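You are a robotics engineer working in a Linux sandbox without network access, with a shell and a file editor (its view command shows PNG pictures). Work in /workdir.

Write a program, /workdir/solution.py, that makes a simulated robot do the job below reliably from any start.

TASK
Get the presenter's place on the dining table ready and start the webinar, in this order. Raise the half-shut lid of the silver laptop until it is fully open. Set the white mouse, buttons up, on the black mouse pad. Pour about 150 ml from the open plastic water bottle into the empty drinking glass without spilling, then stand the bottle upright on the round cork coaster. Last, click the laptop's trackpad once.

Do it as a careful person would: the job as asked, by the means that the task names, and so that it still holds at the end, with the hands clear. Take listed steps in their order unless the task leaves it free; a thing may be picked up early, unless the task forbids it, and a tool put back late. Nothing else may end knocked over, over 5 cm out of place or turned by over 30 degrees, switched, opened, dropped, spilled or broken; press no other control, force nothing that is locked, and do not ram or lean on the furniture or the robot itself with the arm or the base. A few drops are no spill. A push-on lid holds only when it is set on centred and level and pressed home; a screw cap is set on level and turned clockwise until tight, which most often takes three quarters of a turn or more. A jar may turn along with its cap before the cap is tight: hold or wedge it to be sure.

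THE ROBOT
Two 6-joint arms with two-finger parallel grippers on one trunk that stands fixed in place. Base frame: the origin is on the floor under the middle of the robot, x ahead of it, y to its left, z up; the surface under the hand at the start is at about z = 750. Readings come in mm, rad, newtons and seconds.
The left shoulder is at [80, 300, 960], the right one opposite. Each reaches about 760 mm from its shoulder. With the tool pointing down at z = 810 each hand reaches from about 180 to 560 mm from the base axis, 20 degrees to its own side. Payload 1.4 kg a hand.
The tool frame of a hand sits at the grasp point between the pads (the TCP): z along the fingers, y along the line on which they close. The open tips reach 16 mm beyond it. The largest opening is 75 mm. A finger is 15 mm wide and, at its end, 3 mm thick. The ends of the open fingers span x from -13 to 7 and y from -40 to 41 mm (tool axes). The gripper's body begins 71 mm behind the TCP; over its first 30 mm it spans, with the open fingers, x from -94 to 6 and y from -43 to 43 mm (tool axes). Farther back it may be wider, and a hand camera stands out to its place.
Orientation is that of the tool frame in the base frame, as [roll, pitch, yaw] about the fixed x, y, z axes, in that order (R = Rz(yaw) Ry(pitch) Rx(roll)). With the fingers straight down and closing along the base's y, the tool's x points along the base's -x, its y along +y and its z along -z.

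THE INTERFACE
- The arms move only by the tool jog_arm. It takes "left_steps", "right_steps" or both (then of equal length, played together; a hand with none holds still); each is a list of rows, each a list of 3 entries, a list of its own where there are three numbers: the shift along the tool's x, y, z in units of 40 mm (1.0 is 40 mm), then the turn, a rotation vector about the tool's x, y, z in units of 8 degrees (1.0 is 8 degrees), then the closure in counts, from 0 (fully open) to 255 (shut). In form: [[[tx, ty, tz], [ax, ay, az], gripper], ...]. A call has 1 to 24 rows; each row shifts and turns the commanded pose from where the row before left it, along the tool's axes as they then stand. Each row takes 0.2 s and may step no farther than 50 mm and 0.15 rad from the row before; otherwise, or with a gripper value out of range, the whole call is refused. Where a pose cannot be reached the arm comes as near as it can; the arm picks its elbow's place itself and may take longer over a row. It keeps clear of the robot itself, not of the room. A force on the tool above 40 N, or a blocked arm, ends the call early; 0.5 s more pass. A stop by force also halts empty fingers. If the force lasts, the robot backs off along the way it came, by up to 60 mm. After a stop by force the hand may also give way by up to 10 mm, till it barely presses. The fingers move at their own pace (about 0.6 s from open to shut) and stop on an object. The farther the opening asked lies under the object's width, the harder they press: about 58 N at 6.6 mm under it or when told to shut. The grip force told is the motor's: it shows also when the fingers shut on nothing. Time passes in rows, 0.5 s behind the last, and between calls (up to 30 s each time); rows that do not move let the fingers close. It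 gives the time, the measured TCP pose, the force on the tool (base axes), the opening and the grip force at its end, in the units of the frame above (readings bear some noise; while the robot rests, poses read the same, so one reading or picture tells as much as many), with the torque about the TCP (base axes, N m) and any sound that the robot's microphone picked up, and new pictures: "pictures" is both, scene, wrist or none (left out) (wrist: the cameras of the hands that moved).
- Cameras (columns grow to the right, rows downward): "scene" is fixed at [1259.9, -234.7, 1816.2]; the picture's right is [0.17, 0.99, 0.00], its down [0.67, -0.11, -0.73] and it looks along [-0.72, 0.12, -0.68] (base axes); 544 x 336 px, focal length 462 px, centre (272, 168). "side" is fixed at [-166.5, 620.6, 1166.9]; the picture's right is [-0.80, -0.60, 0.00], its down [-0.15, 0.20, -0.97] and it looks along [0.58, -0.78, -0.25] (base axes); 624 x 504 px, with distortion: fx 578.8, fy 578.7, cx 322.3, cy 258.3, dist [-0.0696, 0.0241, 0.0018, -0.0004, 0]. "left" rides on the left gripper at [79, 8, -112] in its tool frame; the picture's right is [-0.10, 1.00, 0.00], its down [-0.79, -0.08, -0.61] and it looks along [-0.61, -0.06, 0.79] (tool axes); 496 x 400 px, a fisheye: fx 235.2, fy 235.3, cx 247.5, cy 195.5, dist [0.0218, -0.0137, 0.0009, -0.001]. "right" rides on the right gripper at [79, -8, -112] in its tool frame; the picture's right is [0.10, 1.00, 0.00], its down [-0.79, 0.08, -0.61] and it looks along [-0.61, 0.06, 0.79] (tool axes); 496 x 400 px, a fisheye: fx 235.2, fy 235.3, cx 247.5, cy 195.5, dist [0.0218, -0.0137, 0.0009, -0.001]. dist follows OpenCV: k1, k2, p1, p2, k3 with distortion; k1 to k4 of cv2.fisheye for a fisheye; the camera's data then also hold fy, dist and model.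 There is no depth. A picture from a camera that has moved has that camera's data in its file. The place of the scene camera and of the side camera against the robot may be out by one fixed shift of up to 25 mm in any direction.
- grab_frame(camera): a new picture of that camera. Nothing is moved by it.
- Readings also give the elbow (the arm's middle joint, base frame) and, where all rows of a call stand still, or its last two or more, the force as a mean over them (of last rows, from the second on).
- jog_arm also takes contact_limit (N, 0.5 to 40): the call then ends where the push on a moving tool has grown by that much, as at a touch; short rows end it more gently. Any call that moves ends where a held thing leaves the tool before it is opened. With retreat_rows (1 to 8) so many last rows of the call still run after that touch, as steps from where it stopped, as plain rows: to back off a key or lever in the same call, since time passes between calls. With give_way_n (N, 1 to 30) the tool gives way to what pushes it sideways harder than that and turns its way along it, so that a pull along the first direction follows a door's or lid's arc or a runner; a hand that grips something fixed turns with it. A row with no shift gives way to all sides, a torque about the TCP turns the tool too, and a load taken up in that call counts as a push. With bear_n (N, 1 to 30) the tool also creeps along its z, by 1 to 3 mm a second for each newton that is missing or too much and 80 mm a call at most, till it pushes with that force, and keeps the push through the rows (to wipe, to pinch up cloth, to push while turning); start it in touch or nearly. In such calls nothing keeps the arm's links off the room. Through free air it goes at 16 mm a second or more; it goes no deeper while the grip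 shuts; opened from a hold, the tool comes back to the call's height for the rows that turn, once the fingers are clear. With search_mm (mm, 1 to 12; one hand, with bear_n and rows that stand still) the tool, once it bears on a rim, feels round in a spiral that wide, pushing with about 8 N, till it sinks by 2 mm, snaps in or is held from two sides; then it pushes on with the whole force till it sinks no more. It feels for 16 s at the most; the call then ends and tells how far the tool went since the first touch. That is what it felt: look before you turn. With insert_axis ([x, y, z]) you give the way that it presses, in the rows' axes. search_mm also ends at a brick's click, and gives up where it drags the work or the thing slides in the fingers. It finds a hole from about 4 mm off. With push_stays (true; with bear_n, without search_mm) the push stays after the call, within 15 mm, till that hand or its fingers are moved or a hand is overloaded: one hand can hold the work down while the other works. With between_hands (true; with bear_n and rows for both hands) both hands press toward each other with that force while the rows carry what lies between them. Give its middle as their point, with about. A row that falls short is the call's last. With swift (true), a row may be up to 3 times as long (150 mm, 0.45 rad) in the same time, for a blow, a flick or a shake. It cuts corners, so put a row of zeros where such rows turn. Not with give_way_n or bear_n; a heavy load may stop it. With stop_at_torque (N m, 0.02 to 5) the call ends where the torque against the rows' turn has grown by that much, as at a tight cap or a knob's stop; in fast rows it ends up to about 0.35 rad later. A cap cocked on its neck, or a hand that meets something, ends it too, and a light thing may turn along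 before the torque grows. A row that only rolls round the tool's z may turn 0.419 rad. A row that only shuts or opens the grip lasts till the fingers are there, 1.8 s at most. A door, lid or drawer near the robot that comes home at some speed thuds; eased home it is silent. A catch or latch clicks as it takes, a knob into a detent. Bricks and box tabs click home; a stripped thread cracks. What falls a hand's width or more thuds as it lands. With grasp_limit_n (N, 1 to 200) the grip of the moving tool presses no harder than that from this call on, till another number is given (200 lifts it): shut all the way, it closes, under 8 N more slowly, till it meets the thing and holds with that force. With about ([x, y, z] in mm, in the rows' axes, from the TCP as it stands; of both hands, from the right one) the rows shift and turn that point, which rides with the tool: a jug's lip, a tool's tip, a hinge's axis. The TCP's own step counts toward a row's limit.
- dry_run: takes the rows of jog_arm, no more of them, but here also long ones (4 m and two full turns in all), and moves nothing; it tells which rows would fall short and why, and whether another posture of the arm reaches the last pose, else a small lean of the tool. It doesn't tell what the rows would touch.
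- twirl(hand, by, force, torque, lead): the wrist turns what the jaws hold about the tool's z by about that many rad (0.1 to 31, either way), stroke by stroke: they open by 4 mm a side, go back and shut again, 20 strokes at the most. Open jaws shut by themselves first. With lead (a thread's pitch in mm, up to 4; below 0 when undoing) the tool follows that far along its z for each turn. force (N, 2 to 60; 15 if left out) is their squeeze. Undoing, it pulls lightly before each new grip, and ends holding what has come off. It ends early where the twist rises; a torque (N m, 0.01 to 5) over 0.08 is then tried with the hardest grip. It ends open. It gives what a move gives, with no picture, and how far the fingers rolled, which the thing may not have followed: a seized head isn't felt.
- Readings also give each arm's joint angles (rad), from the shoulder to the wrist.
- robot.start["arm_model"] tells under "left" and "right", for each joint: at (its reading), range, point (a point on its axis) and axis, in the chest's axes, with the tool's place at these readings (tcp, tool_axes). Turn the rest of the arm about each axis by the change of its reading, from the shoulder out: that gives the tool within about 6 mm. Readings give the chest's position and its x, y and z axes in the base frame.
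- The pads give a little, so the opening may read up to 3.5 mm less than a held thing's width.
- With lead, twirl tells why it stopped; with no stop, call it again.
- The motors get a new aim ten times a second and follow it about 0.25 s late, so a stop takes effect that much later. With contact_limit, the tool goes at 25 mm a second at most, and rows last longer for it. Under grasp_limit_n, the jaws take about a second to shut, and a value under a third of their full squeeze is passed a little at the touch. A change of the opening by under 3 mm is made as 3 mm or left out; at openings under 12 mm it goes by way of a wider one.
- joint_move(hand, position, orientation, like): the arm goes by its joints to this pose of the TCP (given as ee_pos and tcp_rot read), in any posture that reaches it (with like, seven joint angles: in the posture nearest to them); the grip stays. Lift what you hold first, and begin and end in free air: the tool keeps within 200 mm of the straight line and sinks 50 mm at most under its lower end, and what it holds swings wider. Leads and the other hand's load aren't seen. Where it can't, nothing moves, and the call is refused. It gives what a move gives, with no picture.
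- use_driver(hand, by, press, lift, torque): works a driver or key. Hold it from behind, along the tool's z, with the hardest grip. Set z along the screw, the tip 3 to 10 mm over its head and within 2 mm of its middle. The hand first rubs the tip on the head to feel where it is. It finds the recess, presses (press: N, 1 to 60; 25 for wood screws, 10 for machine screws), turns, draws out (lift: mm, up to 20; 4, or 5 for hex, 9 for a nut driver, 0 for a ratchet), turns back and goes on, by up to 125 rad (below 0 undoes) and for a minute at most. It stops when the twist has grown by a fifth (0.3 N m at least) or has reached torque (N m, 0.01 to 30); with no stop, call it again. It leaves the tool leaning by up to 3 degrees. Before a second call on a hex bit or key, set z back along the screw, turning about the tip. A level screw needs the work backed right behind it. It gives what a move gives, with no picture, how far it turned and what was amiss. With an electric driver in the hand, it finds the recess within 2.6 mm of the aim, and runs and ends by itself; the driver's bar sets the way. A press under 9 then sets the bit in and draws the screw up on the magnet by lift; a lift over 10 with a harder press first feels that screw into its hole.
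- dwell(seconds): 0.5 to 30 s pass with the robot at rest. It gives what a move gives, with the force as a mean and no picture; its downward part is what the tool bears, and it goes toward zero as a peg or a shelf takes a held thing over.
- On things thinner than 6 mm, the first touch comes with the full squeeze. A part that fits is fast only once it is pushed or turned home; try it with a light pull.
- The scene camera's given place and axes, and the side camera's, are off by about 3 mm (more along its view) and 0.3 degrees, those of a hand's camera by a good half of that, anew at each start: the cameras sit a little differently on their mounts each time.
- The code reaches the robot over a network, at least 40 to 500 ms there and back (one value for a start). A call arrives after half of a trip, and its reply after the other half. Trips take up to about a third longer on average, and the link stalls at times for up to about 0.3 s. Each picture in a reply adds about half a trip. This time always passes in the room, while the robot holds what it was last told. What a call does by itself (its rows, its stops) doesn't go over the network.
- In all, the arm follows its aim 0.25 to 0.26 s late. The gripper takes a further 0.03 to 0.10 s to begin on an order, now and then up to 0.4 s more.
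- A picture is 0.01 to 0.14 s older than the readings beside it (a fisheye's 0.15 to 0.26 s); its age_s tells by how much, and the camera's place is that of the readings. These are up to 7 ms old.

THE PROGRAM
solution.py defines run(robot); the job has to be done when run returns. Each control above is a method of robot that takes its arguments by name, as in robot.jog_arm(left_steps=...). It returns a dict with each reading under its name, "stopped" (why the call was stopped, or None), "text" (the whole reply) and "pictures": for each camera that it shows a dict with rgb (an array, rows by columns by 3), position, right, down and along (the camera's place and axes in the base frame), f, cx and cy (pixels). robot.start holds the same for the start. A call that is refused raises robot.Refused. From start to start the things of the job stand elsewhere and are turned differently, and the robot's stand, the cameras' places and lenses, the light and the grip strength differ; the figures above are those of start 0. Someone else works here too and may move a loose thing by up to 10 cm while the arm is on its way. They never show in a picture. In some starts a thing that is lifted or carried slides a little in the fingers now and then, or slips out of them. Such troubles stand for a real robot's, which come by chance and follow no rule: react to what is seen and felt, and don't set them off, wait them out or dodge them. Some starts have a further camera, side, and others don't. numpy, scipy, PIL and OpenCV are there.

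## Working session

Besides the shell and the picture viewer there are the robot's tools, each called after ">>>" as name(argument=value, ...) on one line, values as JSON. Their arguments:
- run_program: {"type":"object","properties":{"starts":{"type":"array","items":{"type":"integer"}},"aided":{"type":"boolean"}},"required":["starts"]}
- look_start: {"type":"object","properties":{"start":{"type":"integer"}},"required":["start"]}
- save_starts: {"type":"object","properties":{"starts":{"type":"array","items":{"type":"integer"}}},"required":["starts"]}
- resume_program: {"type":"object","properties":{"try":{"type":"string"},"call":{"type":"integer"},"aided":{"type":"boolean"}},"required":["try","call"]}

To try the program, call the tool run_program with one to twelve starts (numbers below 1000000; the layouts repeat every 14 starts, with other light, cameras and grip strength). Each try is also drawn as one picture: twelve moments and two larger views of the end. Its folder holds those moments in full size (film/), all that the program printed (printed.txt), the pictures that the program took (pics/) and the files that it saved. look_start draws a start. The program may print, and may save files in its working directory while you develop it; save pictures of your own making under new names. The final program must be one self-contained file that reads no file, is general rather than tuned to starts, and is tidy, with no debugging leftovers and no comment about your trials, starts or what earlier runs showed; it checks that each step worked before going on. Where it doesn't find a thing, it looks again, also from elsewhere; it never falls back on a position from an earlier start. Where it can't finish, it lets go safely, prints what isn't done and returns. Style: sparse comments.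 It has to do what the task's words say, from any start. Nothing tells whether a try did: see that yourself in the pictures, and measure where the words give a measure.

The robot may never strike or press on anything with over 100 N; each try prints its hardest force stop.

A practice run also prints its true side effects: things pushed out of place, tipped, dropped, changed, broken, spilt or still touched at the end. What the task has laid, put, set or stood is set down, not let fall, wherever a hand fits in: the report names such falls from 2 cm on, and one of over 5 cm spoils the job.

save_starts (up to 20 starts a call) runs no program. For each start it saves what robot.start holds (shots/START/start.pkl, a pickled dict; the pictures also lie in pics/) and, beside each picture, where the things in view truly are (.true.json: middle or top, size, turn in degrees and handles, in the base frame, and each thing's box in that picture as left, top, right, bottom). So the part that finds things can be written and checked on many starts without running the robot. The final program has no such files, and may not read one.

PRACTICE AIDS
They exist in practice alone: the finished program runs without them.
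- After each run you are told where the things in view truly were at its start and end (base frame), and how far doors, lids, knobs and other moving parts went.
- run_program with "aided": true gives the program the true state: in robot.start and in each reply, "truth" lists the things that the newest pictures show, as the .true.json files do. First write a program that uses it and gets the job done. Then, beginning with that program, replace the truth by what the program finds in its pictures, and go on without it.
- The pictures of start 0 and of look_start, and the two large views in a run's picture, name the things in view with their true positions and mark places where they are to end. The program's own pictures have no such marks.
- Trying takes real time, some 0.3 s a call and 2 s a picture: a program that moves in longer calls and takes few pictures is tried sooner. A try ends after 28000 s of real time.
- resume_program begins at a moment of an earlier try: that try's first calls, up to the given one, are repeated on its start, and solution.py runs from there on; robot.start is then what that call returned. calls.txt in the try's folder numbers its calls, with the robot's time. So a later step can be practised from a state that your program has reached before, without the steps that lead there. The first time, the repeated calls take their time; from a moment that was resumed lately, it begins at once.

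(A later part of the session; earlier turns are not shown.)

View /workdir/view/a.png

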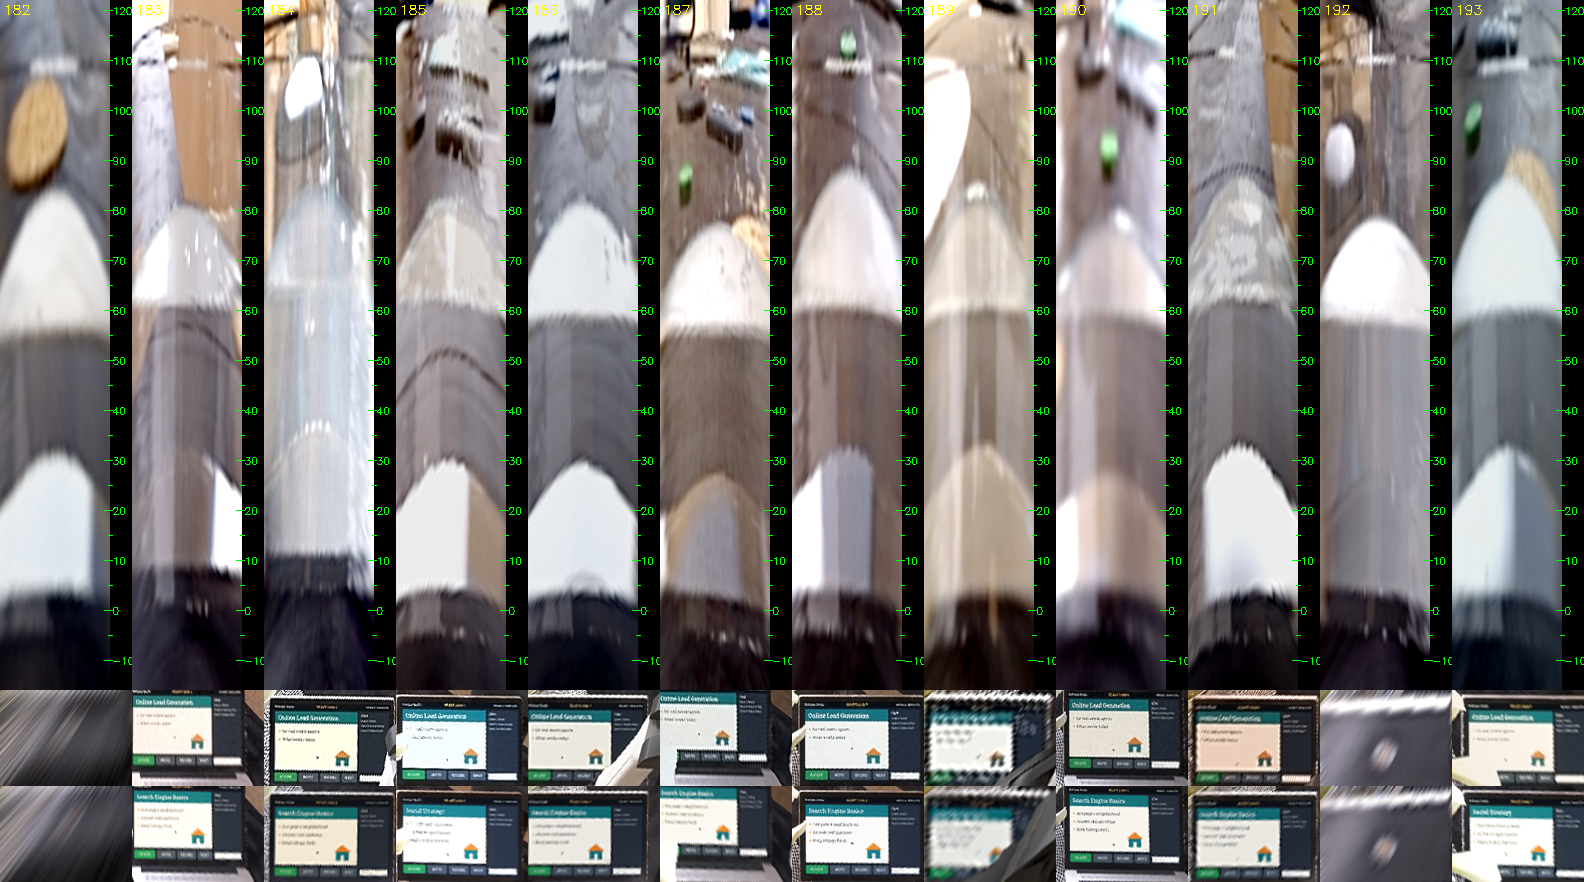

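```bash
cd /workdir && export OMP_NUM_THREADS=1 OPENBLAS_NUM_THREADS=1 && for s in 185 193 186; do echo == $s; tail -14 runs/046_start$s/calls.txt | tr '\n' ';'; echo; ls runs/046_start$s/film | tr '\n' ' '; done; cat src/rig.py; grep -n "def press_poses" -A28 src/plan.py; ls dev exp | tr '\n' ' '
```

```text
== 185
360 392.1 s grab_frame;361 392.3 s grab_frame;362 394.0 s jog_arm;363 395.1 s jog_arm;364 396.1 s jog_arm;365 397.2 s jog_arm;366 398.6 s jog_arm;367 399.7 s jog_arm;368 402.1 s jog_arm;369 403.6 s jog_arm;370 405.7 s jog_arm;371 407.3 s jog_arm;372 411.4 s jog_arm;373 412.6 s jog_arm;
00_0s.png 01_64s.png 02_93s.png 03_117s.png 04_152s.png 05_194s.png 06_235s.png 07_261s.png 08_313s.png 09_342s.png 10_372s.png 11_413s.png == 193
333 349.2 s jog_arm;334 349.3 s grab_frame;335 349.4 s grab_frame;336 349.7 s grab_frame;337 349.9 s grab_frame;338 351.6 s jog_arm;339 353.2 s jog_arm;340 354.2 s jog_arm;341 356.6 s jog_arm;342 358.0 s jog_arm;343 360.0 s jog_arm;344 361.6 s jog_arm;345 365.6 s jog_arm;346 366.8 s jog_arm;
00_0s.png 01_38s.png 02_73s.png 03_103s.png 04_135s.png 05_164s.png 06_199s.png 07_228s.png 08_282s.png 09_307s.png 10_332s.png 11_367s.png == 186
381 409.1 s grab_frame;382 409.4 s grab_frame;383 409.6 s grab_frame;384 411.3 s jog_arm;385 412.9 s jog_arm;386 413.9 s jog_arm;387 414.9 s jog_arm;388 416.0 s jog_arm;389 418.4 s jog_arm;390 419.8 s jog_arm;391 421.8 s jog_arm;392 423.4 s jog_arm;393 427.6 s jog_arm;394 428.9 s jog_arm;
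00_0s.png 01_62s.png 02_97s.png 03_134s.png 04_172s.png 05_209s.png 06_253s.png 07_267s.png 08_300s.png 09_343s.png 10_386s.png 11_429s.png STILL = [0.0, 0.0, 0.0]
SERVO_STIFFNESS = np.array([80.0, 80, 80, 10, 10, 10])


class Trouble(Exception):
    """A step that could not be done."""


    """Something moved or slipped, so the step has to be planned anew."""


class Rig:
    """Moves the arms in true coordinates, making up for their errors."""

    def __init__(self, robot):
        self.robot, self.read = robot, robot.start
        self.cal = Calibration({hand: self.motors(hand) for hand in SIDE})
        self.aim = {hand: self.told(hand) for hand in SIDE}
        self.grip = dict.fromkeys(SIDE, 0)
        self.load = dict.fromkeys(SIDE, 0.0)
        self.adrift = set(SIDE)
        self.slack = {name: np.zeros(6) for name in self.read["pictures"]}

    def told(self, hand):
        return np.array(self.read[hand + "_ee_pos"]), Rotation.from_euler("xyz", self.read[hand + "_tcp_rot"]).as_matrix()

    def motors(self, hand):
        return from_reading(hand, self.read[hand + "_joint angles"])

    def pose(self, hand):
        p, R = self.cal.arm[hand].pose(self.motors(hand), self.load[hand], self.slack[hand])
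        return p + self.told(hand)[0] - fk(hand, self.motors(hand))[0], R

    def joints(self, hand):
        return ik(hand, *self.pose(hand))[0]

    def gap(self, hand):
        return self.read[hand + "_finger_gap"]

    def wrap(self, name, pic):
        if name in SIDE:
            return View(pic, name, self.motors(name), self.load[name], self.gap(name))
        return View(pic)

    def snap(self, name):
        view = self.wrap(name, self.robot.grab_frame(camera=name)["pictures"][name])
        view.slack = self.slack[name]
        self.cal.place(view)
        return view

    def look(self, name):
        """A new picture; that of a hand also tells where the hand truly is."""
        view = self.snap(name)
        if view.hand:
            view.slack = np.zeros(6)
            self.cal.register(view)
            self.slack[name] = view.slack
        return view

    def jog(self, hand, poses, rest=0, **options):
        """Sends the motors' poses as rows; gives why the call stopped, or None."""
        if poses:
            self.anchor(hand)
        rows, (p0, R0) = [], self.aim[hand]
        for p, R in poses:
            rows.append([(R0.T @ (p - p0) / 40).tolist(), (logm(R0.T @ R) / np.radians(8)).tolist(), self.grip[hand]])
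            p0, R0 = p, R
        rows += [[STILL, STILL, self.grip[hand]]] * rest
        try:
            self.read = self.robot.jog_arm(**{hand + "_steps": rows}, **options)
            stopped = "the arm fell short" if "out of reach" in self.read["text"] else self.read["stopped"]
        except self.robot.Refused as reason:
            stopped = str(reason)
        self.aim[hand] = p0, R0
        if stopped:
            self.relax(hand)
        return stopped

    def relax(self, hand):
        self.aim[hand] = fk(hand, self.command(hand, self.joints(hand)))
        self.adrift.add(hand)

    def anchor(self, hand):
        """After a stop the robot's own aim is unknown; a joint move on the spot sets it anew."""
        if hand in self.adrift:
            p, R = self.aim[hand]
            with contextlib.suppress(self.robot.Refused):
                self.read = self.robot.joint_move(hand=hand, position=p.tolist(), like=to_reading(hand, self.motors(hand)),
                                                  orientation=Rotation.from_matrix(R).as_euler("xyz").tolist())
                self.adrift.discard(hand)

    def command(self, hand, q):
        arm = self.cal.arm[hand]
        p, R = fk(hand, q)
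        q = ik(hand, p - arm.shift(), R)[0]
        return np.clip(q - arm.bend(q, self.load[hand]) - self.slack[hand] - self.load[hand] * droop(hand, q), Q_LO, Q_HI)

    def trim(self, hand, q):
        return ik(hand, *self.aim[hand])[0] - self.command(hand, q)

    def lag(self, hand):
        return ik(hand, *self.told(hand))[0] - ik(hand, *self.aim[hand])[0]

    def weigh(self, hand):
        """The load in kg, by how far the soft joints hang below their aim."""
        by_kg = droop(hand, self.motors(hand))
        return by_kg @ self.lag(hand) / (by_kg @ by_kg)

    def glide(self, hand, path, speed=170.0, turn=0.55, ease=False, keep_trim=False, rest=1):
        """Follows a path of true joint angles at so many mm and rad a second."""
        path = densify(path)
        P, R = fk(hand, path)
        took = np.maximum(np.linalg.norm(np.diff(P, axis=0), axis=1) / speed, np.abs(np.diff(path, axis=0)).max(1) / (1.3 * turn))
        took = np.maximum(took, np.linalg.norm(logm(np.swapaxes(R[:-1], 1, 2) @ R[1:]), axis=1) / turn)
        clock = np.r_[0, np.cumsum(took + 1e-9)]
        trim = self.trim(hand, path[0])
        rows = max(int(np.ceil(clock[-1] / 0.2 * (1.5 if ease else 1))), 2 if ease else 1, int(np.abs(trim).max() / 0.02) + 1)
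        calls = int(np.ceil(rows / (24 - rest)))
        for k in range(calls):
            s = np.linspace(0, 1, int(np.ceil(rows / calls)) + 1)[1:]
            s = (k + (s * s * (3 - 2 * s) if ease else s)) / calls
            Q = np.stack([np.interp(s * clock[-1], clock, c) for c in path.T], -1)
            Q = [self.command(hand, q) + trim * (1 if keep_trim else 1 - t) for q, t in zip(Q, s)]
            stopped = self.jog(hand, list(zip(*fk(hand, np.clip(Q, Q_LO, Q_HI)))), rest if k == calls - 1 else 0)
            if stopped:
                break
        return stopped

    def settle(self, hand, p, R, tolerance=1.2, tries=4):
        """Nudges the aim till the tool truly is at the pose; friction holds the joints back."""
        goal = ik(hand, p, R)[0]
        for _ in range(tries):
            here, axes = self.pose(hand)
            if np.linalg.norm(here - p) + 60 * np.linalg.norm(logm(axes.T @ R)) < tolerance + 0.5:
                break
            q = ik(hand, *self.aim[hand])[0] + 0.85 * np.clip(goal - self.joints(hand), -0.03, 0.03)
            if self.jog(hand, [fk(hand, np.clip(q, Q_LO, Q_HI))], 1):
                break
        return np.linalg.norm(self.pose(hand)[0] - p)

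    def fingers(self, hand, opening, **options):
        self.grip[hand] = int(np.clip(255 * (1 - opening / 75), 0, 255))
        self.jog(hand, [], 3, **options)
        return self.gap(hand)


def droop(hand, q):
    return (gravity_torque(hand, q, 1.0) - gravity_torque(hand, q, 0.0)) / SERVO_STIFFNESS


def densify(path, step=0.03):
    path = np.asarray(path, float)
    parts = [np.linspace(a, b, int(np.abs(b - a).max() / step) + 2)[1:] for a, b in zip(path[:-1], path[1:])]
    return np.concatenate([path[:1]] + parts)


def straight(hand, start, end, step=10.0):
    """Joint angles along a straight move between two poses, and their least distance to a limit."""
    turn = logm(start[1].T @ end[1])
    s = np.linspace(0, 1, int(max(np.linalg.norm(end[0] - start[0]), 150 * np.linalg.norm(turn)) / step) + 2)[:, None]
    q, margin = ik(hand, start[0] + s * (end[0] - start[0]), start[1] @ expm(s * turn))
    return q, margin.min()
128:def press_poses(hand, spot, axes, millimetres):
129-    """The tool's poses on the line along which the soft arm gives way to an upward push on the shut fingertips.
130-
131-    Aims beyond the spot on this line press straight down, so the tips do not skid."""
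132-    corners = np.array([[x, y, 15.5] for x in (-5, 7) for y in (-3, 3)]) @ axes.T
133-    q = ik(hand, spot - corners[corners[:, 2] < corners[:, 2].min() + 1].mean(0), axes)[0]
134-    by_kg = droop(hand, q)
135-    mm_per_kg = np.linalg.norm(fk(hand, q + by_kg / 2)[0] - fk(hand, q - by_kg / 2)[0])
136-    return fk(hand, q - np.outer(millimetres, by_kg) / mm_per_kg)
137-
138-
139-def rank_presses(world, hand):
140-    """Flat fingers rate best: they bounce least."""
141-    laptop, found = world.laptop, []
142-    for off in (0, -20, 20):
143-        spot = laptop.hinge + TRACKPAD_AT * laptop.front + off * laptop.along + (LAPTOP_TOP - HINGE_Z) * UP
144-        out = spot - arm_base(hand)
145-        for turn, pitch, roll in itertools.product(*map(np.radians, ([-15, 0, 15], range(33, 70, 3), [0, -30, 30, -60, 60]))):
146-            axes = tool_axes(np.arctan2(out[1], out[0]) + turn, pitch, roll)
147-            if ik(hand, spot - 15 * axes[:, 2], axes)[1] > 0.1:
148-                poses = press_poses(hand, spot, axes, [70, 35, 0])
149-                centres, radii = world.spheres(hand, ik(hand, *poses)[0][2:], 0)
150-                heel = (laptop.base()(centres[0]) - radii)[np.linalg.norm(centres[0] - spot, axis=1) > 45].min()
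151-                score = rate(world, hand, poses, skip=("laptop",), gap=0, slack={"table": 10})
152-                found.append((score + 2 * min(heel, 10) - 30 * pitch - 0.15 * abs(off) - 6 * abs(turn) - 2 * abs(roll), spot, axes))
153-    return sorted(found, key=lambda f: -f[0])
dev: a1.py a10.py a11.py a12.py a13.py a14.py a15.py a16.py a17.py a18.py a19.py a2.py a20.py a21.py a22.py a23.py a24.py a25.py a26.py a3.py a4.py a5.py a6.py a7.py a8.py a9.py all.sh am.py armov.py b1.py b1r.py b2.py b2r.py b3.py ba0.py build.sh checks.py d2.py dump.py f1.py f2.py f3.py f4.py f5.py fit0.py g2.py g3.py g4.py g5.py gauge.py grip.py grip2.py grips.py h1.py h2.py ideal.py inject.py lagmax.py lay.py lib.py logwrap.py m1.py m2.py mask.py mem.py mk14.py mk15.py mkcache.py mkchecks.py mont.py ov.py p1.py pk.py pk1.py pk2.py pk3.py pk4.py pk5.py pk6.py pk7.py pk8.py pk9.py pt.py pt2.py r8.py r9.py replay.py rp3.py rt.py rt2.py rt3.py same.py scr.py scr2.py scr3.py see0.py short.py show.py slides.py stress.py summ.py t121.py t122.py t123.py t124.py t125.py t126.py t127.py t_cal.py t_kin.py t_plan.py t_plan2.py t_see.py t_van.py top.py v1.py verify.py vf.py vg.py vh.py vi.py vs.py wheel.py world_old.py  exp: _t.py common.py e1.py e10.py e11.py e12.py e13.py e14.py e15.py e16.py e17.py e18.py e2.py e3.py e4.py e5.py e6.py e7.py e8.py e9.py press_lib.py 
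```

```bash
cd /workdir && python3 - <<'E'
import cv2,glob,numpy as np
ims=[]
for s in (185,193,182,192):
    f=cv2.imread(f'runs/046_start{s}/film.png');t=f[600:,:640].copy();cv2.putText(t,str(s),(4,20),0,0.7,(0,255,0),2);ims.append(t)
cv2.imwrite('view/a.png',np.vstack([np.hstack(ims[:2]),np.hstack(ims[2:])]))
E
```

```text
(no output)
```

View /workdir/view/a.png

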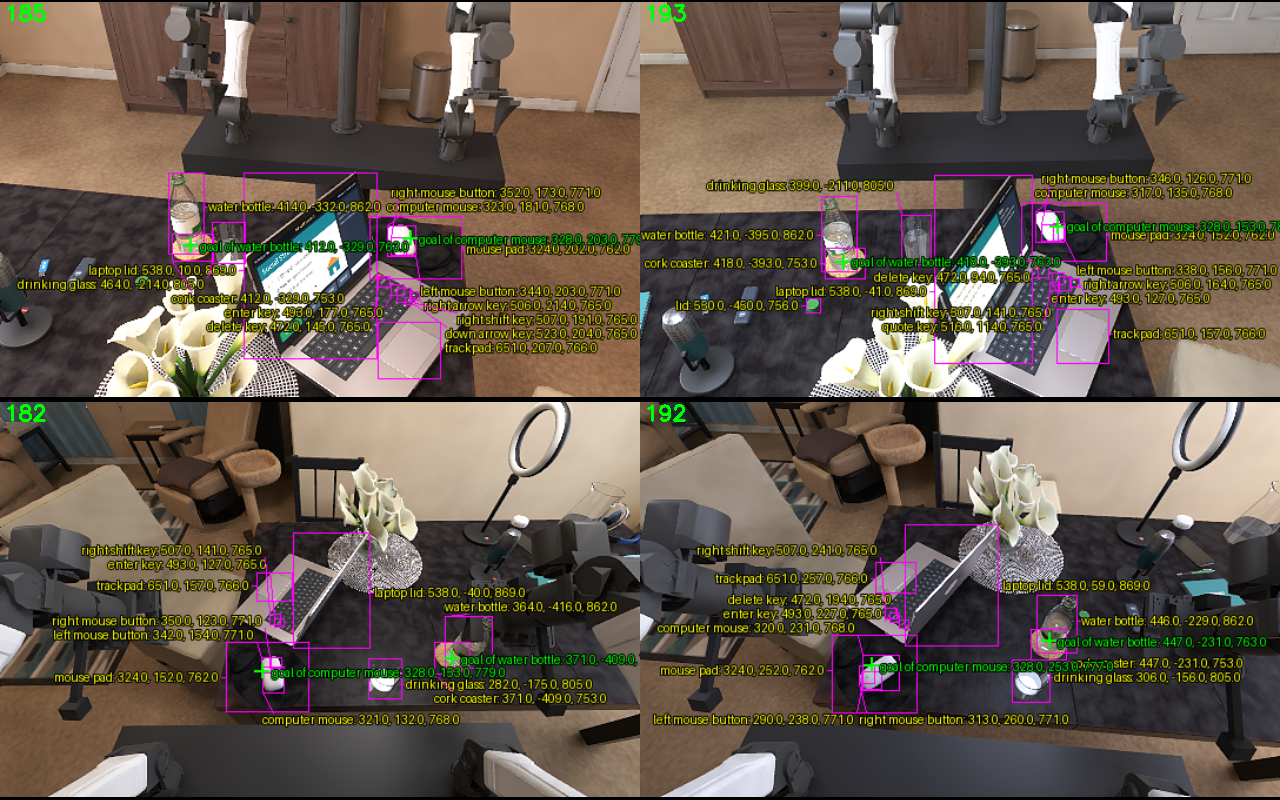

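```bash
cd /workdir; cat exp/press_lib.py; for f in e16 e17 e18; do echo "#### $f"; cat exp/$f.py; done; cat dev/slides.py | head -40; ls runs | tr '\n' ' ' | cut -c1-2600
```

```text
def rank_spot(world,hand,spot,pitches):
    found=[];out=spot-arm_base(hand)
    for turn,pitch,roll in itertools.product(*map(np.radians,([-15,0,15],pitches,[0,-30,30]))):
        axes=tool_axes(np.arctan2(out[1],out[0])+turn,pitch,roll)
        if ik(hand,spot-15*axes[:,2],axes)[1]>0.1:
            score=rate(world,hand,press_poses(hand,spot,axes,[70,35,0]),skip=("laptop",),gap=0,slack={"table":30})
            found.append((score+10*pitch-6*abs(turn)-6*abs(roll),axes))
    return sorted(found,key=lambda f:-f[0])
class Lab:
    def __init__(s,robot):
        s.robot=robot;s.job=job=Job(robot);job.watch.survey();job.open_lid();job.take_stock();s.g=job.rig;s.W=job.world
        job.watch.check('laptop');job.keep_near(*s.W.laptop.front_corners())
        s.h,s.spot,s.best=job.choose(rank_presses)
        job.reach(s.h,"laptop",lambda:press_poses(s.h,s.spot,s.best,[90,60,35]),0,1)
    def rows_for(s,h,spot,ax,mm,kg):
        g=s.g;trim=g.trim(h,g.joints(h))
        return [fk(h,g.command(h,q)+trim) for q in ik(h,*press_poses(h,spot,ax,mm,kg))[0]]
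    def title(s):
        v=s.g.snap('scene');a,b=np.meshgrid(np.linspace(170,-70,160),np.linspace(222,170,36));L=s.W.laptop
        return cv2.remap(v.rgb[:,:,::-1].copy(),v.project(L.hinge+np.stack([a,b,0*a],-1)@L.lid_axes().T).astype(np.float32),None,cv2.INTER_CUBIC)
    def hover(s,h,spot,ax,mm=(60,35)):
        g=s.g;P,R=press_poses(h,spot,ax,list(mm))
        g.glide(h,[g.joints(h),ik(h,P[0],R[0])[0]],100);g.settle(h,P[0],R[0],2,1)
        g.glide(h,straight(h,g.pose(h),(P[1],R[1]))[0],40,keep_trim=True);g.settle(h,P[1],R[1],tries=3)
    def poke(s,h,spot,ax,mm=[28,21,15,10,6,2,-2,-6,-6,-6,-6],kg=[0]*8+[.15,.4,.6]):
        g=s.g;rows=s.rows_for(h,spot,ax,mm,kg);st=g.jog(h,rows);n=(g.read.get('heard') or '').count('click')
        keys=[t['name'] for t in g.read.get('truth') or [] if t.get('moves')=='slides' and t['now']>0.5]
        if not st: g.jog(h,rows[-2:-5:-1]+rows[1::-1])
        return f"{n}{'s' if st else ''}{'+' if g.read.get('heard') and not st else ''}",keys
#### e16


def rank_spot(world,hand,spot,pitches):
    found=[];out=spot-arm_base(hand)
    for turn,pitch,roll in itertools.product(*map(np.radians,([-15,0,15],pitches,[0,-30,30]))):
        axes=tool_axes(np.arctan2(out[1],out[0])+turn,pitch,roll)
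        if ik(hand,spot-15*axes[:,2],axes)[1]>0.1:
            score=rate(world,hand,press_poses(hand,spot,axes,[70,35,0]),skip=("laptop",),gap=0,slack={"table":30})
            found.append((score+10*pitch-6*abs(turn)-6*abs(roll),axes))
    return sorted(found,key=lambda f:-f[0])
class Lab:
    def __init__(s,robot):
        s.robot=robot;s.job=job=Job(robot);job.watch.survey();job.open_lid();job.take_stock();s.g=job.rig;s.W=job.world
        job.watch.check('laptop');job.keep_near(*s.W.laptop.front_corners())
        s.h,s.spot,s.best=job.choose(rank_presses)
        job.reach(s.h,"laptop",lambda:press_poses(s.h,s.spot,s.best,[90,60,35]),0,1)
    def rows_for(s,h,spot,ax,mm,kg):
        g=s.g;trim=g.trim(h,g.joints(h))
        return [fk(h,g.command(h,q)+trim) for q in ik(h,*press_poses(h,spot,ax,mm,kg))[0]]
    def title(s):
        v=s.g.snap('scene');a,b=np.meshgrid(np.linspace(170,-70,160),np.linspace(222,170,36));L=s.W.laptop
        return cv2.remap(v.rgb[:,:,::-1].copy(),v.project(L.hinge+np.stack([a,b,0*a],-1)@L.lid_axes().T).astype(np.float32),None,cv2.INTER_CUBIC)
    def hover(s,h,spot,ax,mm=(60,35)):
        g=s.g;P,R=press_poses(h,spot,ax,list(mm))
        g.glide(h,[g.joints(h),ik(h,P[0],R[0])[0]],100);g.settle(h,P[0],R[0],2,1)
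        g.glide(h,straight(h,g.pose(h),(P[1],R[1]))[0],40,keep_trim=True);g.settle(h,P[1],R[1],tries=3)
    def poke(s,h,spot,ax,mm=[28,21,15,10,6,2,-2,-6,-6,-6,-6],kg=[0]*8+[.15,.4,.6]):
        g=s.g;rows=s.rows_for(h,spot,ax,mm,kg);st=g.jog(h,rows);n=(g.read.get('heard') or '').count('click')
        keys=[t['name'] for t in g.read.get('truth') or [] if t.get('moves')=='slides' and t['now']>0.5]
        if not st: g.jog(h,rows[-2:-5:-1]+rows[1::-1])
        return f"{n}{'s' if st else ''}{'+' if g.read.get('heard') and not st else ''}",keys
PROF={'a':(12,[-13,-38,-60]),'b':(6,[-19,-44,-60]),'c':(12,[-28,-60]),'d':(12,[-3,-18,-33,-48,-60]),'w':(10,[.14,.28,.40])}
N=10
def run(robot):
    import pickle
    s=Lab(robot);h=s.h;W=s.W;g=s.g;rng=np.random.default_rng(int(abs(s.spot[0])*10));out=[('start',[],'',s.title())]
    o=other_hand(h);b=np.r_[W.laptop.hinge[:2]+[-4,-596],770];kax=rank_spot(W,o,b,range(40,86,5))[0][1]
    s.job.reach(o,"laptop",lambda:press_poses(o,b,kax,[90,60,35]),0,1)
    def reset():
        nonlocal b
        t=robot.T.get('clicker back button')
        if t and np.linalg.norm(np.array(t['handles'][0])[:2]-b[:2])>2.5: b=np.r_[t['handles'][0][:2],770.];s.hover(o,b,kax)
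        rows=s.rows_for(o,b,kax,[10,-10,-35,-35,0,35],0)
        for _ in range(1): g.jog(o,rows*4)
        n=(g.read.get('heard') or '').count('click')
        if n<5: g.jog(o,rows*2)
    s.hover(o,b,kax);g.snap(o);s.hover(h,s.spot,s.best)
    corners=np.array([[x,y,15.5] for x in(-5,7) for y in(-3,3)])
    def tip():
        p,R=g.pose(h);return (p+corners@R.T)[:,2].min()-766
    def rows(mm,trim): return [fk(h,g.command(h,q)+trim) for q in ik(h,*press_poses(h,s.spot,s.best,mm))[0]]
    trim=g.trim(h,g.joints(h));off=0
    for i in range(N):
        v=list(PROF)[i%len(PROF)];h0,mm=PROF[v];heard='';H=[]
        for _ in range(4):
            want=h0+rng.uniform(-2,2)
            g.jog(h,rows([want+off+12,want+off+5,want+off],trim));z=tip();H.append(z);off+=0.4*(want-z)
            if g.read.get('heard'): heard+='?'
            q0=ik(h,*g.aim[h])[0]
            if v=='w': R=[fk(h,q0+[0,0,0,m,0,0]) for m in mm]
            else: R=rows(np.array(mm)+off+want-h0,trim)
            st=g.jog(h,R);heard+=str((g.read.get('heard') or '').count('click'))+('s' if st and 'force' in st else 'b' if st else '')
            g.jog(h,(R[-2::-1] if not st else [])+[fk(h,q0)]+rows([want+off+22],trim))
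            if g.read.get('heard'): heard+='+'
        out.append((v,H,heard,s.title()))
        reset()
        if i%5==4: out.append(('reset',[],'',s.title()));g.snap(o)
        del robot.log[1:]
    pickle.dump(out,open('titles.pkl','wb'))
#### e17


def rank_spot(world,hand,spot,pitches):
    found=[];out=spot-arm_base(hand)
    for turn,pitch,roll in itertools.product(*map(np.radians,([-15,0,15],pitches,[0,-30,30]))):
        axes=tool_axes(np.arctan2(out[1],out[0])+turn,pitch,roll)
        if ik(hand,spot-15*axes[:,2],axes)[1]>0.1:
            score=rate(world,hand,press_poses(hand,spot,axes,[70,35,0]),skip=("laptop",),gap=0,slack={"table":30})
            found.append((score+10*pitch-6*abs(turn)-6*abs(roll),axes))
    return sorted(found,key=lambda f:-f[0])
class Lab:
    def __init__(s,robot):
        s.robot=robot;s.job=job=Job(robot);job.watch.survey();job.open_lid();job.take_stock();s.g=job.rig;s.W=job.world
        job.watch.check('laptop');job.keep_near(*s.W.laptop.front_corners())
        s.h,s.spot,s.best=job.choose(rank_presses)
        job.reach(s.h,"laptop",lambda:press_poses(s.h,s.spot,s.best,[90,60,35]),0,1)
    def rows_for(s,h,spot,ax,mm,kg):
        g=s.g;trim=g.trim(h,g.joints(h))
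        return [fk(h,g.command(h,q)+trim) for q in ik(h,*press_poses(h,spot,ax,mm,kg))[0]]
    def title(s):
        v=s.g.snap('scene');a,b=np.meshgrid(np.linspace(170,-70,160),np.linspace(222,170,36));L=s.W.laptop
        return cv2.remap(v.rgb[:,:,::-1].copy(),v.project(L.hinge+np.stack([a,b,0*a],-1)@L.lid_axes().T).astype(np.float32),None,cv2.INTER_CUBIC)
    def hover(s,h,spot,ax,mm=(60,35)):
        g=s.g;P,R=press_poses(h,spot,ax,list(mm))
        g.glide(h,[g.joints(h),ik(h,P[0],R[0])[0]],100);g.settle(h,P[0],R[0],2,1)
        g.glide(h,straight(h,g.pose(h),(P[1],R[1]))[0],40,keep_trim=True);g.settle(h,P[1],R[1],tries=3)
    def poke(s,h,spot,ax,mm=[28,21,15,10,6,2,-2,-6,-6,-6,-6],kg=[0]*8+[.15,.4,.6]):
        g=s.g;rows=s.rows_for(h,spot,ax,mm,kg);st=g.jog(h,rows);n=(g.read.get('heard') or '').count('click')
        keys=[t['name'] for t in g.read.get('truth') or [] if t.get('moves')=='slides' and t['now']>0.5]
        if not st: g.jog(h,rows[-2:-5:-1]+rows[1::-1])
        return f"{n}{'s' if st else ''}{'+' if g.read.get('heard') and not st else ''}",keys
def tips(gap): return np.array([[x,y,15.5] for x in(-5,7) for y in(-3-gap/2,3+gap/2)])
def pp(hand,spot,axes,mm,gap):
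    c=tips(gap)@axes.T
    q=ik(hand,spot-c[c[:,2]<c[:,2].min()+1].mean(0),axes)[0];by=droop(hand,q)
    k=np.linalg.norm(fk(hand,q+by/2)[0]-fk(hand,q-by/2)[0])
    return fk(hand,q+np.outer(-np.array(mm)/k,by))
def rank_side(world,hand,spot,gap):
    found=[];out=spot-arm_base(hand)
    for turn,pitch,roll in itertools.product(*map(np.radians,([-15,0,15],range(21,60,3),[-90,90,-75,75]))):
        axes=tool_axes(np.arctan2(out[1],out[0])+turn,pitch,roll);poses=pp(hand,spot,axes,[70,35,0],gap)
        if ik(hand,*poses)[1].min()>0.1:
            c,r=world.spheres(hand,ik(hand,*poses)[0][2:],gap)
            heel=(world.laptop.base()(c[0])-r)[np.linalg.norm(c[0]-spot,axis=1)>75].min()
            score=rate(world,hand,poses,skip=("laptop",),gap=gap,slack={"table":10})
            found.append((score+2*min(heel,10)-30*pitch-6*abs(turn),np.degrees([turn,pitch,roll]),heel,axes))
    return sorted(found,key=lambda f:-f[0])
BLOCKS=[(0,{'a':(12,[-13,-38,-60]),'c':(12,[-28,-60])},10),
        (50,{'f':(10,[6,2,-2,-6,-10,-14,-19,-25,-33,-45,-60]),'g':(12,[-3,-18,-33,-48,-60]),'h':(12,[-18,-48,-60])},18)]
def run(robot):
    import pickle
    s=Lab(robot);h=s.h;W=s.W;g=s.g;rng=np.random.default_rng(int(abs(s.spot[0])*10));out=[('start',[],'',s.title())]
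    o=other_hand(h);b=np.r_[W.laptop.hinge[:2]+[-4,-596],770];kax=rank_spot(W,o,b,range(40,86,5))[0][1]
    s.job.reach(o,"laptop",lambda:press_poses(o,b,kax,[90,60,35]),0,1)
    def aim():
        nonlocal b
        t=robot.T.get('clicker back button')
        if t and np.linalg.norm(np.array(t['handles'][0])[:2]-b[:2])>2.5: b=np.r_[t['handles'][0][:2],770.];s.hover(o,b,kax)
    def reset():
        aim();rows=s.rows_for(o,b,kax,[10,-10,-35,-35,0,35],0);g.jog(o,rows*4)
        if (g.read.get('heard') or '').count('click')<5: g.jog(o,rows*2)
    s.hover(o,b,kax);g.snap(o)
    for gap,PROF,N in BLOCKS:
        ax=s.best
        if gap:
            s.job.back_off(h,*(x[0] for x in press_poses(h,s.spot,s.best,[110])))
            r=rank_side(W,h,s.spot,gap);print(r[0][:3]);ax=r[0][3]
            s.job.reach(h,"laptop",lambda:pp(h,s.spot,ax,[90,60,35],gap),gap,1)
        def tip():
            p,R=g.pose(h);return (p+tips(g.gap(h))@R.T)[:,2].min()-766
        def rows(mm): return [fk(h,g.command(h,q)+trim) for q in ik(h,*pp(h,s.spot,ax,mm,gap))[0]]
        trim=g.trim(h,g.joints(h));off=0
        for i in range(N):
            v=list(PROF)[i%len(PROF)];h0,mm=PROF[v];heard='';H=[]
            for _ in range(4):
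                want=h0+rng.uniform(-2,2)
                g.jog(h,rows([want+off+12,want+off+5,want+off]));z=tip();H.append(z);off+=0.3*(want-z)
                if g.read.get('heard'): heard+='?'
                q0=ik(h,*g.aim[h])[0]
                R=rows(np.array(mm)+off+want-h0)
                st=g.jog(h,R);heard+=str((g.read.get('heard') or '').count('click'))+('s' if st and 'force' in st else 'b' if st else '')
                g.jog(h,(rows(np.array([-30,0,15,35])+off) if not st else rows([want+off+10,want+off+22])))
                if g.read.get('heard'): heard+='+'
            out.append((v,H,heard,s.title()))
            reset()
            if i%6==5: out.append(('reset',[],'',s.title()));g.snap(o)
            del robot.log[1:]
            pickle.dump(out,open('titles.pkl','wb'))
#### e18


def rank_spot(world,hand,spot,pitches):
    found=[];out=spot-arm_base(hand)
    for turn,pitch,roll in itertools.product(*map(np.radians,([-15,0,15],pitches,[0,-30,30]))):
        axes=tool_axes(np.arctan2(out[1],out[0])+turn,pitch,roll)
        if ik(hand,spot-15*axes[:,2],axes)[1]>0.1:
            score=rate(world,hand,press_poses(hand,spot,axes,[70,35,0]),skip=("laptop",),gap=0,slack={"table":30})
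            found.append((score+10*pitch-6*abs(turn)-6*abs(roll),axes))
    return sorted(found,key=lambda f:-f[0])
class Lab:
    def __init__(s,robot):
        s.robot=robot;s.job=job=Job(robot);job.watch.survey();job.open_lid();job.take_stock();s.g=job.rig;s.W=job.world
        job.watch.check('laptop');job.keep_near(*s.W.laptop.front_corners())
        s.h,s.spot,s.best=job.choose(rank_presses)
        job.reach(s.h,"laptop",lambda:press_poses(s.h,s.spot,s.best,[90,60,35]),0,1)
    def rows_for(s,h,spot,ax,mm,kg):
        g=s.g;trim=g.trim(h,g.joints(h))
        return [fk(h,g.command(h,q)+trim) for q in ik(h,*press_poses(h,spot,ax,mm,kg))[0]]
    def title(s):
        v=s.g.snap('scene');a,b=np.meshgrid(np.linspace(170,-70,160),np.linspace(222,170,36));L=s.W.laptop
        return cv2.remap(v.rgb[:,:,::-1].copy(),v.project(L.hinge+np.stack([a,b,0*a],-1)@L.lid_axes().T).astype(np.float32),None,cv2.INTER_CUBIC)
    def hover(s,h,spot,ax,mm=(60,35)):
        g=s.g;P,R=press_poses(h,spot,ax,list(mm))
        g.glide(h,[g.joints(h),ik(h,P[0],R[0])[0]],100);g.settle(h,P[0],R[0],2,1)
        g.glide(h,straight(h,g.pose(h),(P[1],R[1]))[0],40,keep_trim=True);g.settle(h,P[1],R[1],tries=3)
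    def poke(s,h,spot,ax,mm=[28,21,15,10,6,2,-2,-6,-6,-6,-6],kg=[0]*8+[.15,.4,.6]):
        g=s.g;rows=s.rows_for(h,spot,ax,mm,kg);st=g.jog(h,rows);n=(g.read.get('heard') or '').count('click')
        keys=[t['name'] for t in g.read.get('truth') or [] if t.get('moves')=='slides' and t['now']>0.5]
        if not st: g.jog(h,rows[-2:-5:-1]+rows[1::-1])
        return f"{n}{'s' if st else ''}{'+' if g.read.get('heard') and not st else ''}",keys
def tips(gap): return np.array([[x,y,15.5] for x in(-5,7) for y in(-3-gap/2,3+gap/2)])
def pp(hand,spot,axes,t,m):
    c=tips(0)@axes.T;p=spot-c[c[:,2]<c[:,2].min()+1].mean(0)
    q=ik(hand,p,axes)[0];by=droop(hand,q);k=np.linalg.norm(fk(hand,q+by/2)[0]-fk(hand,q-by/2)[0])
    line=unit(spot-chain(hand,q)[2]);d=UP-line[2]*line;d/=d[2];t=np.array(t,float)
    return fk(hand,ik(hand,p+t[:,None]*d,np.repeat(axes[None],len(t),0))[0]-np.outer(np.array(m)/k,by))
PROF={'D':([0]*9,[45,35,28,21,15,-10,-40,-66,-72]),
      'p':([40,30,24,2,-20,-20,-20],[0,0,0,0,0,-25,-42]),
      'q':([40,30,22,12,2,-8,-18,-20,-20],[0,0,0,0,0,0,-6,-25,-42])}
N=27
def run(robot):
    import pickle
    s=Lab(robot);h=s.h;W=s.W;g=s.g;rng=np.random.default_rng(int(abs(s.spot[0])*10));out=[('start',[],'',s.title())]
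    o=other_hand(h);b=np.r_[W.laptop.hinge[:2]+[-4,-596],770];kax=rank_spot(W,o,b,range(40,86,5))[0][1]
    s.job.reach(o,"laptop",lambda:press_poses(o,b,kax,[90,60,35]),0,1)
    def reset():
        nonlocal b
        g.snap(o);t=robot.T.get('clicker back button')
        if t and np.linalg.norm(np.array(t['handles'][0])[:2]-b[:2])>3: b=np.r_[t['handles'][0][:2],770.]-[1,0,0];s.hover(o,b,kax,(45,35))
        rows=s.rows_for(o,b,kax,[5,-25,-35,-5,35],0);g.jog(o,rows*4)
        if (g.read.get('heard') or '').count('click')<5: g.jog(o,rows)
    s.hover(o,b,kax);ax=s.best;trim=g.trim(h,g.joints(h))
    print(np.degrees(Rotation.from_matrix(ax).as_euler('xyz')).round(),np.degrees(g.joints(h)).round())
    def tip():
        p,R=g.pose(h);c=p+tips(0)@R.T;return c[c[:,2].argmin()]-s.spot
    for i in range(N):
        v=list(PROF)[i%len(PROF)];t,m=PROF[v];heard='';H=[]
        for _ in range(4):
            spot=s.spot+rng.uniform(-1,1,3)*[5,5,3]
            R=[fk(h,g.command(h,q)+trim) for q in ik(h,*pp(h,spot,ax,t,m))[0]]
            if _==0: g.glide(h,[g.joints(h),ik(h,*pp(h,spot,ax,t,m))[0][1]],60,keep_trim=True)
            z=tip()[2]
            st=g.jog(h,R[2:]);heard+=str((g.read.get('heard') or '').count('click'))+('s' if st and 'force' in st else 'b' if st else '')
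            H.append((z,*(tip()-spot+s.spot)))
            g.jog(h,(R[-2:1:-1] if not st else [R[3],R[2]])+[R[0],R[1]])
            if g.read.get('heard'): heard+='+'
        out.append((v,H,heard,s.title()))
        reset();out.append(('reset',[],'',s.title()))
        del robot.log[1:]
        pickle.dump(out,open('titles.pkl','wb'))
exec(open('/workdir/dev/replay.py').read())
ims=[]
for run in sys.argv[1:]:
    log=pickle.load(open(f'/workdir/runs/{run}/log.pkl','rb'));L=None
    for n,(name,k,r) in enumerate(log):
        t=tr(r).get('laptop lid')
        if t: L=laptop_from(t)
        p=r.get('pictures',{}).get('left')
        if p and L:
            v=View(p,'left',np.zeros(6));u,w=np.meshgrid(np.arange(200.,-130,-1.3),np.arange(260.,10,-1.3))
            ims.append(label(cv2.remap(bgr(v),v.project(L.hinge+np.stack([u,w,0*u],-1)@L.lid_axes().T).astype(np.float32),None,cv2.INTER_CUBIC),f'{run[:3]} {n}'))
cv2.imwrite('view/b.png',mont(ims,6,1))
002_start0 003_start3 003_start6 004_start9 005_start4 006_start4 007_start4 008_start14 008_start15 008_start16 008_start17 008_start19 008_start20 008_start21 009_start18 009_start22 009_start23 009_start24 009_start25 009_start26 009_start27 010_start0 010_start9 011_start0 012_start1 013_start28 013_start31 013_start38 014_start28 015_start28 016_start28 017_start28 018_start28 019_start1 019_start3 019_start9 020_start43 020_start44 020_start46 020_start48 020_start49 020_start51 020_start54 020_start55 021_start43 022_start43 023_start43 024_start43 024_start54 025_start43 025_start44 025_start46 025_start56 025_start59 025_start61 025_start64 025_start66 026_start100 026_start101 026_start102 026_start103 026_start104 026_start105 026_start106 026_start107 026_start108 026_start109 027_start100 027_start104 027_start106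 028_start110 028_start111 028_start112 028_start113 028_start114 028_start115 028_start116 028_start117 028_start118 028_start119 028_start120 028_start121 029_start121 030_start121 031_start121 032_start121 033_start110 033_start114 033_start121 034_start121 035_start110 035_start111 035_start112 035_start114 035_start115 035_start121 036_start110 036_start111 036_start112 036_start116 036_start119 036_start121 037_start121 038_start122 038_start123 038_start124 038_start125 038_start126 038_start127 038_start128 038_start129 038_start130 038_start131 038_start132 038_start133 039_start112 039_start119 039_start125 039_start134 039_start135 039_start136 039_start137 039_start138 039_start139 039_start140 039_start141 039_start142 040_start134 040_start135 040_start136 040_start140 040_start143 040_start144 040_start145 040_start146 041_start0 041_start10 041_start13 041_start2 041_start4 041_start8 042_start1 042_start12 042_start16 042_start3 042_start4 042_start6 043_start147 043_start148 043_start149 043_start150 043_start151 043_start152 043_start153 043_start154 043_start155 043_start156 043_start157 043_start158 044_start159 044_start160 044_start161 044_start162 044_start163 044_start164 044_start165 044_start166 044_start167 044_start168 044_start169 044_start170 045_start165 045_start171 045_start172 045_start173 045_start174 045_start175 045_start176 045_start177 045_start178 045_start179 045_start180 045_start181 046_start182 046_start183 046_start184 046_start185 046_start186 046_start187 046_start188 046_start189 046_start190 046_start191 046_start192 046_start193 
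```

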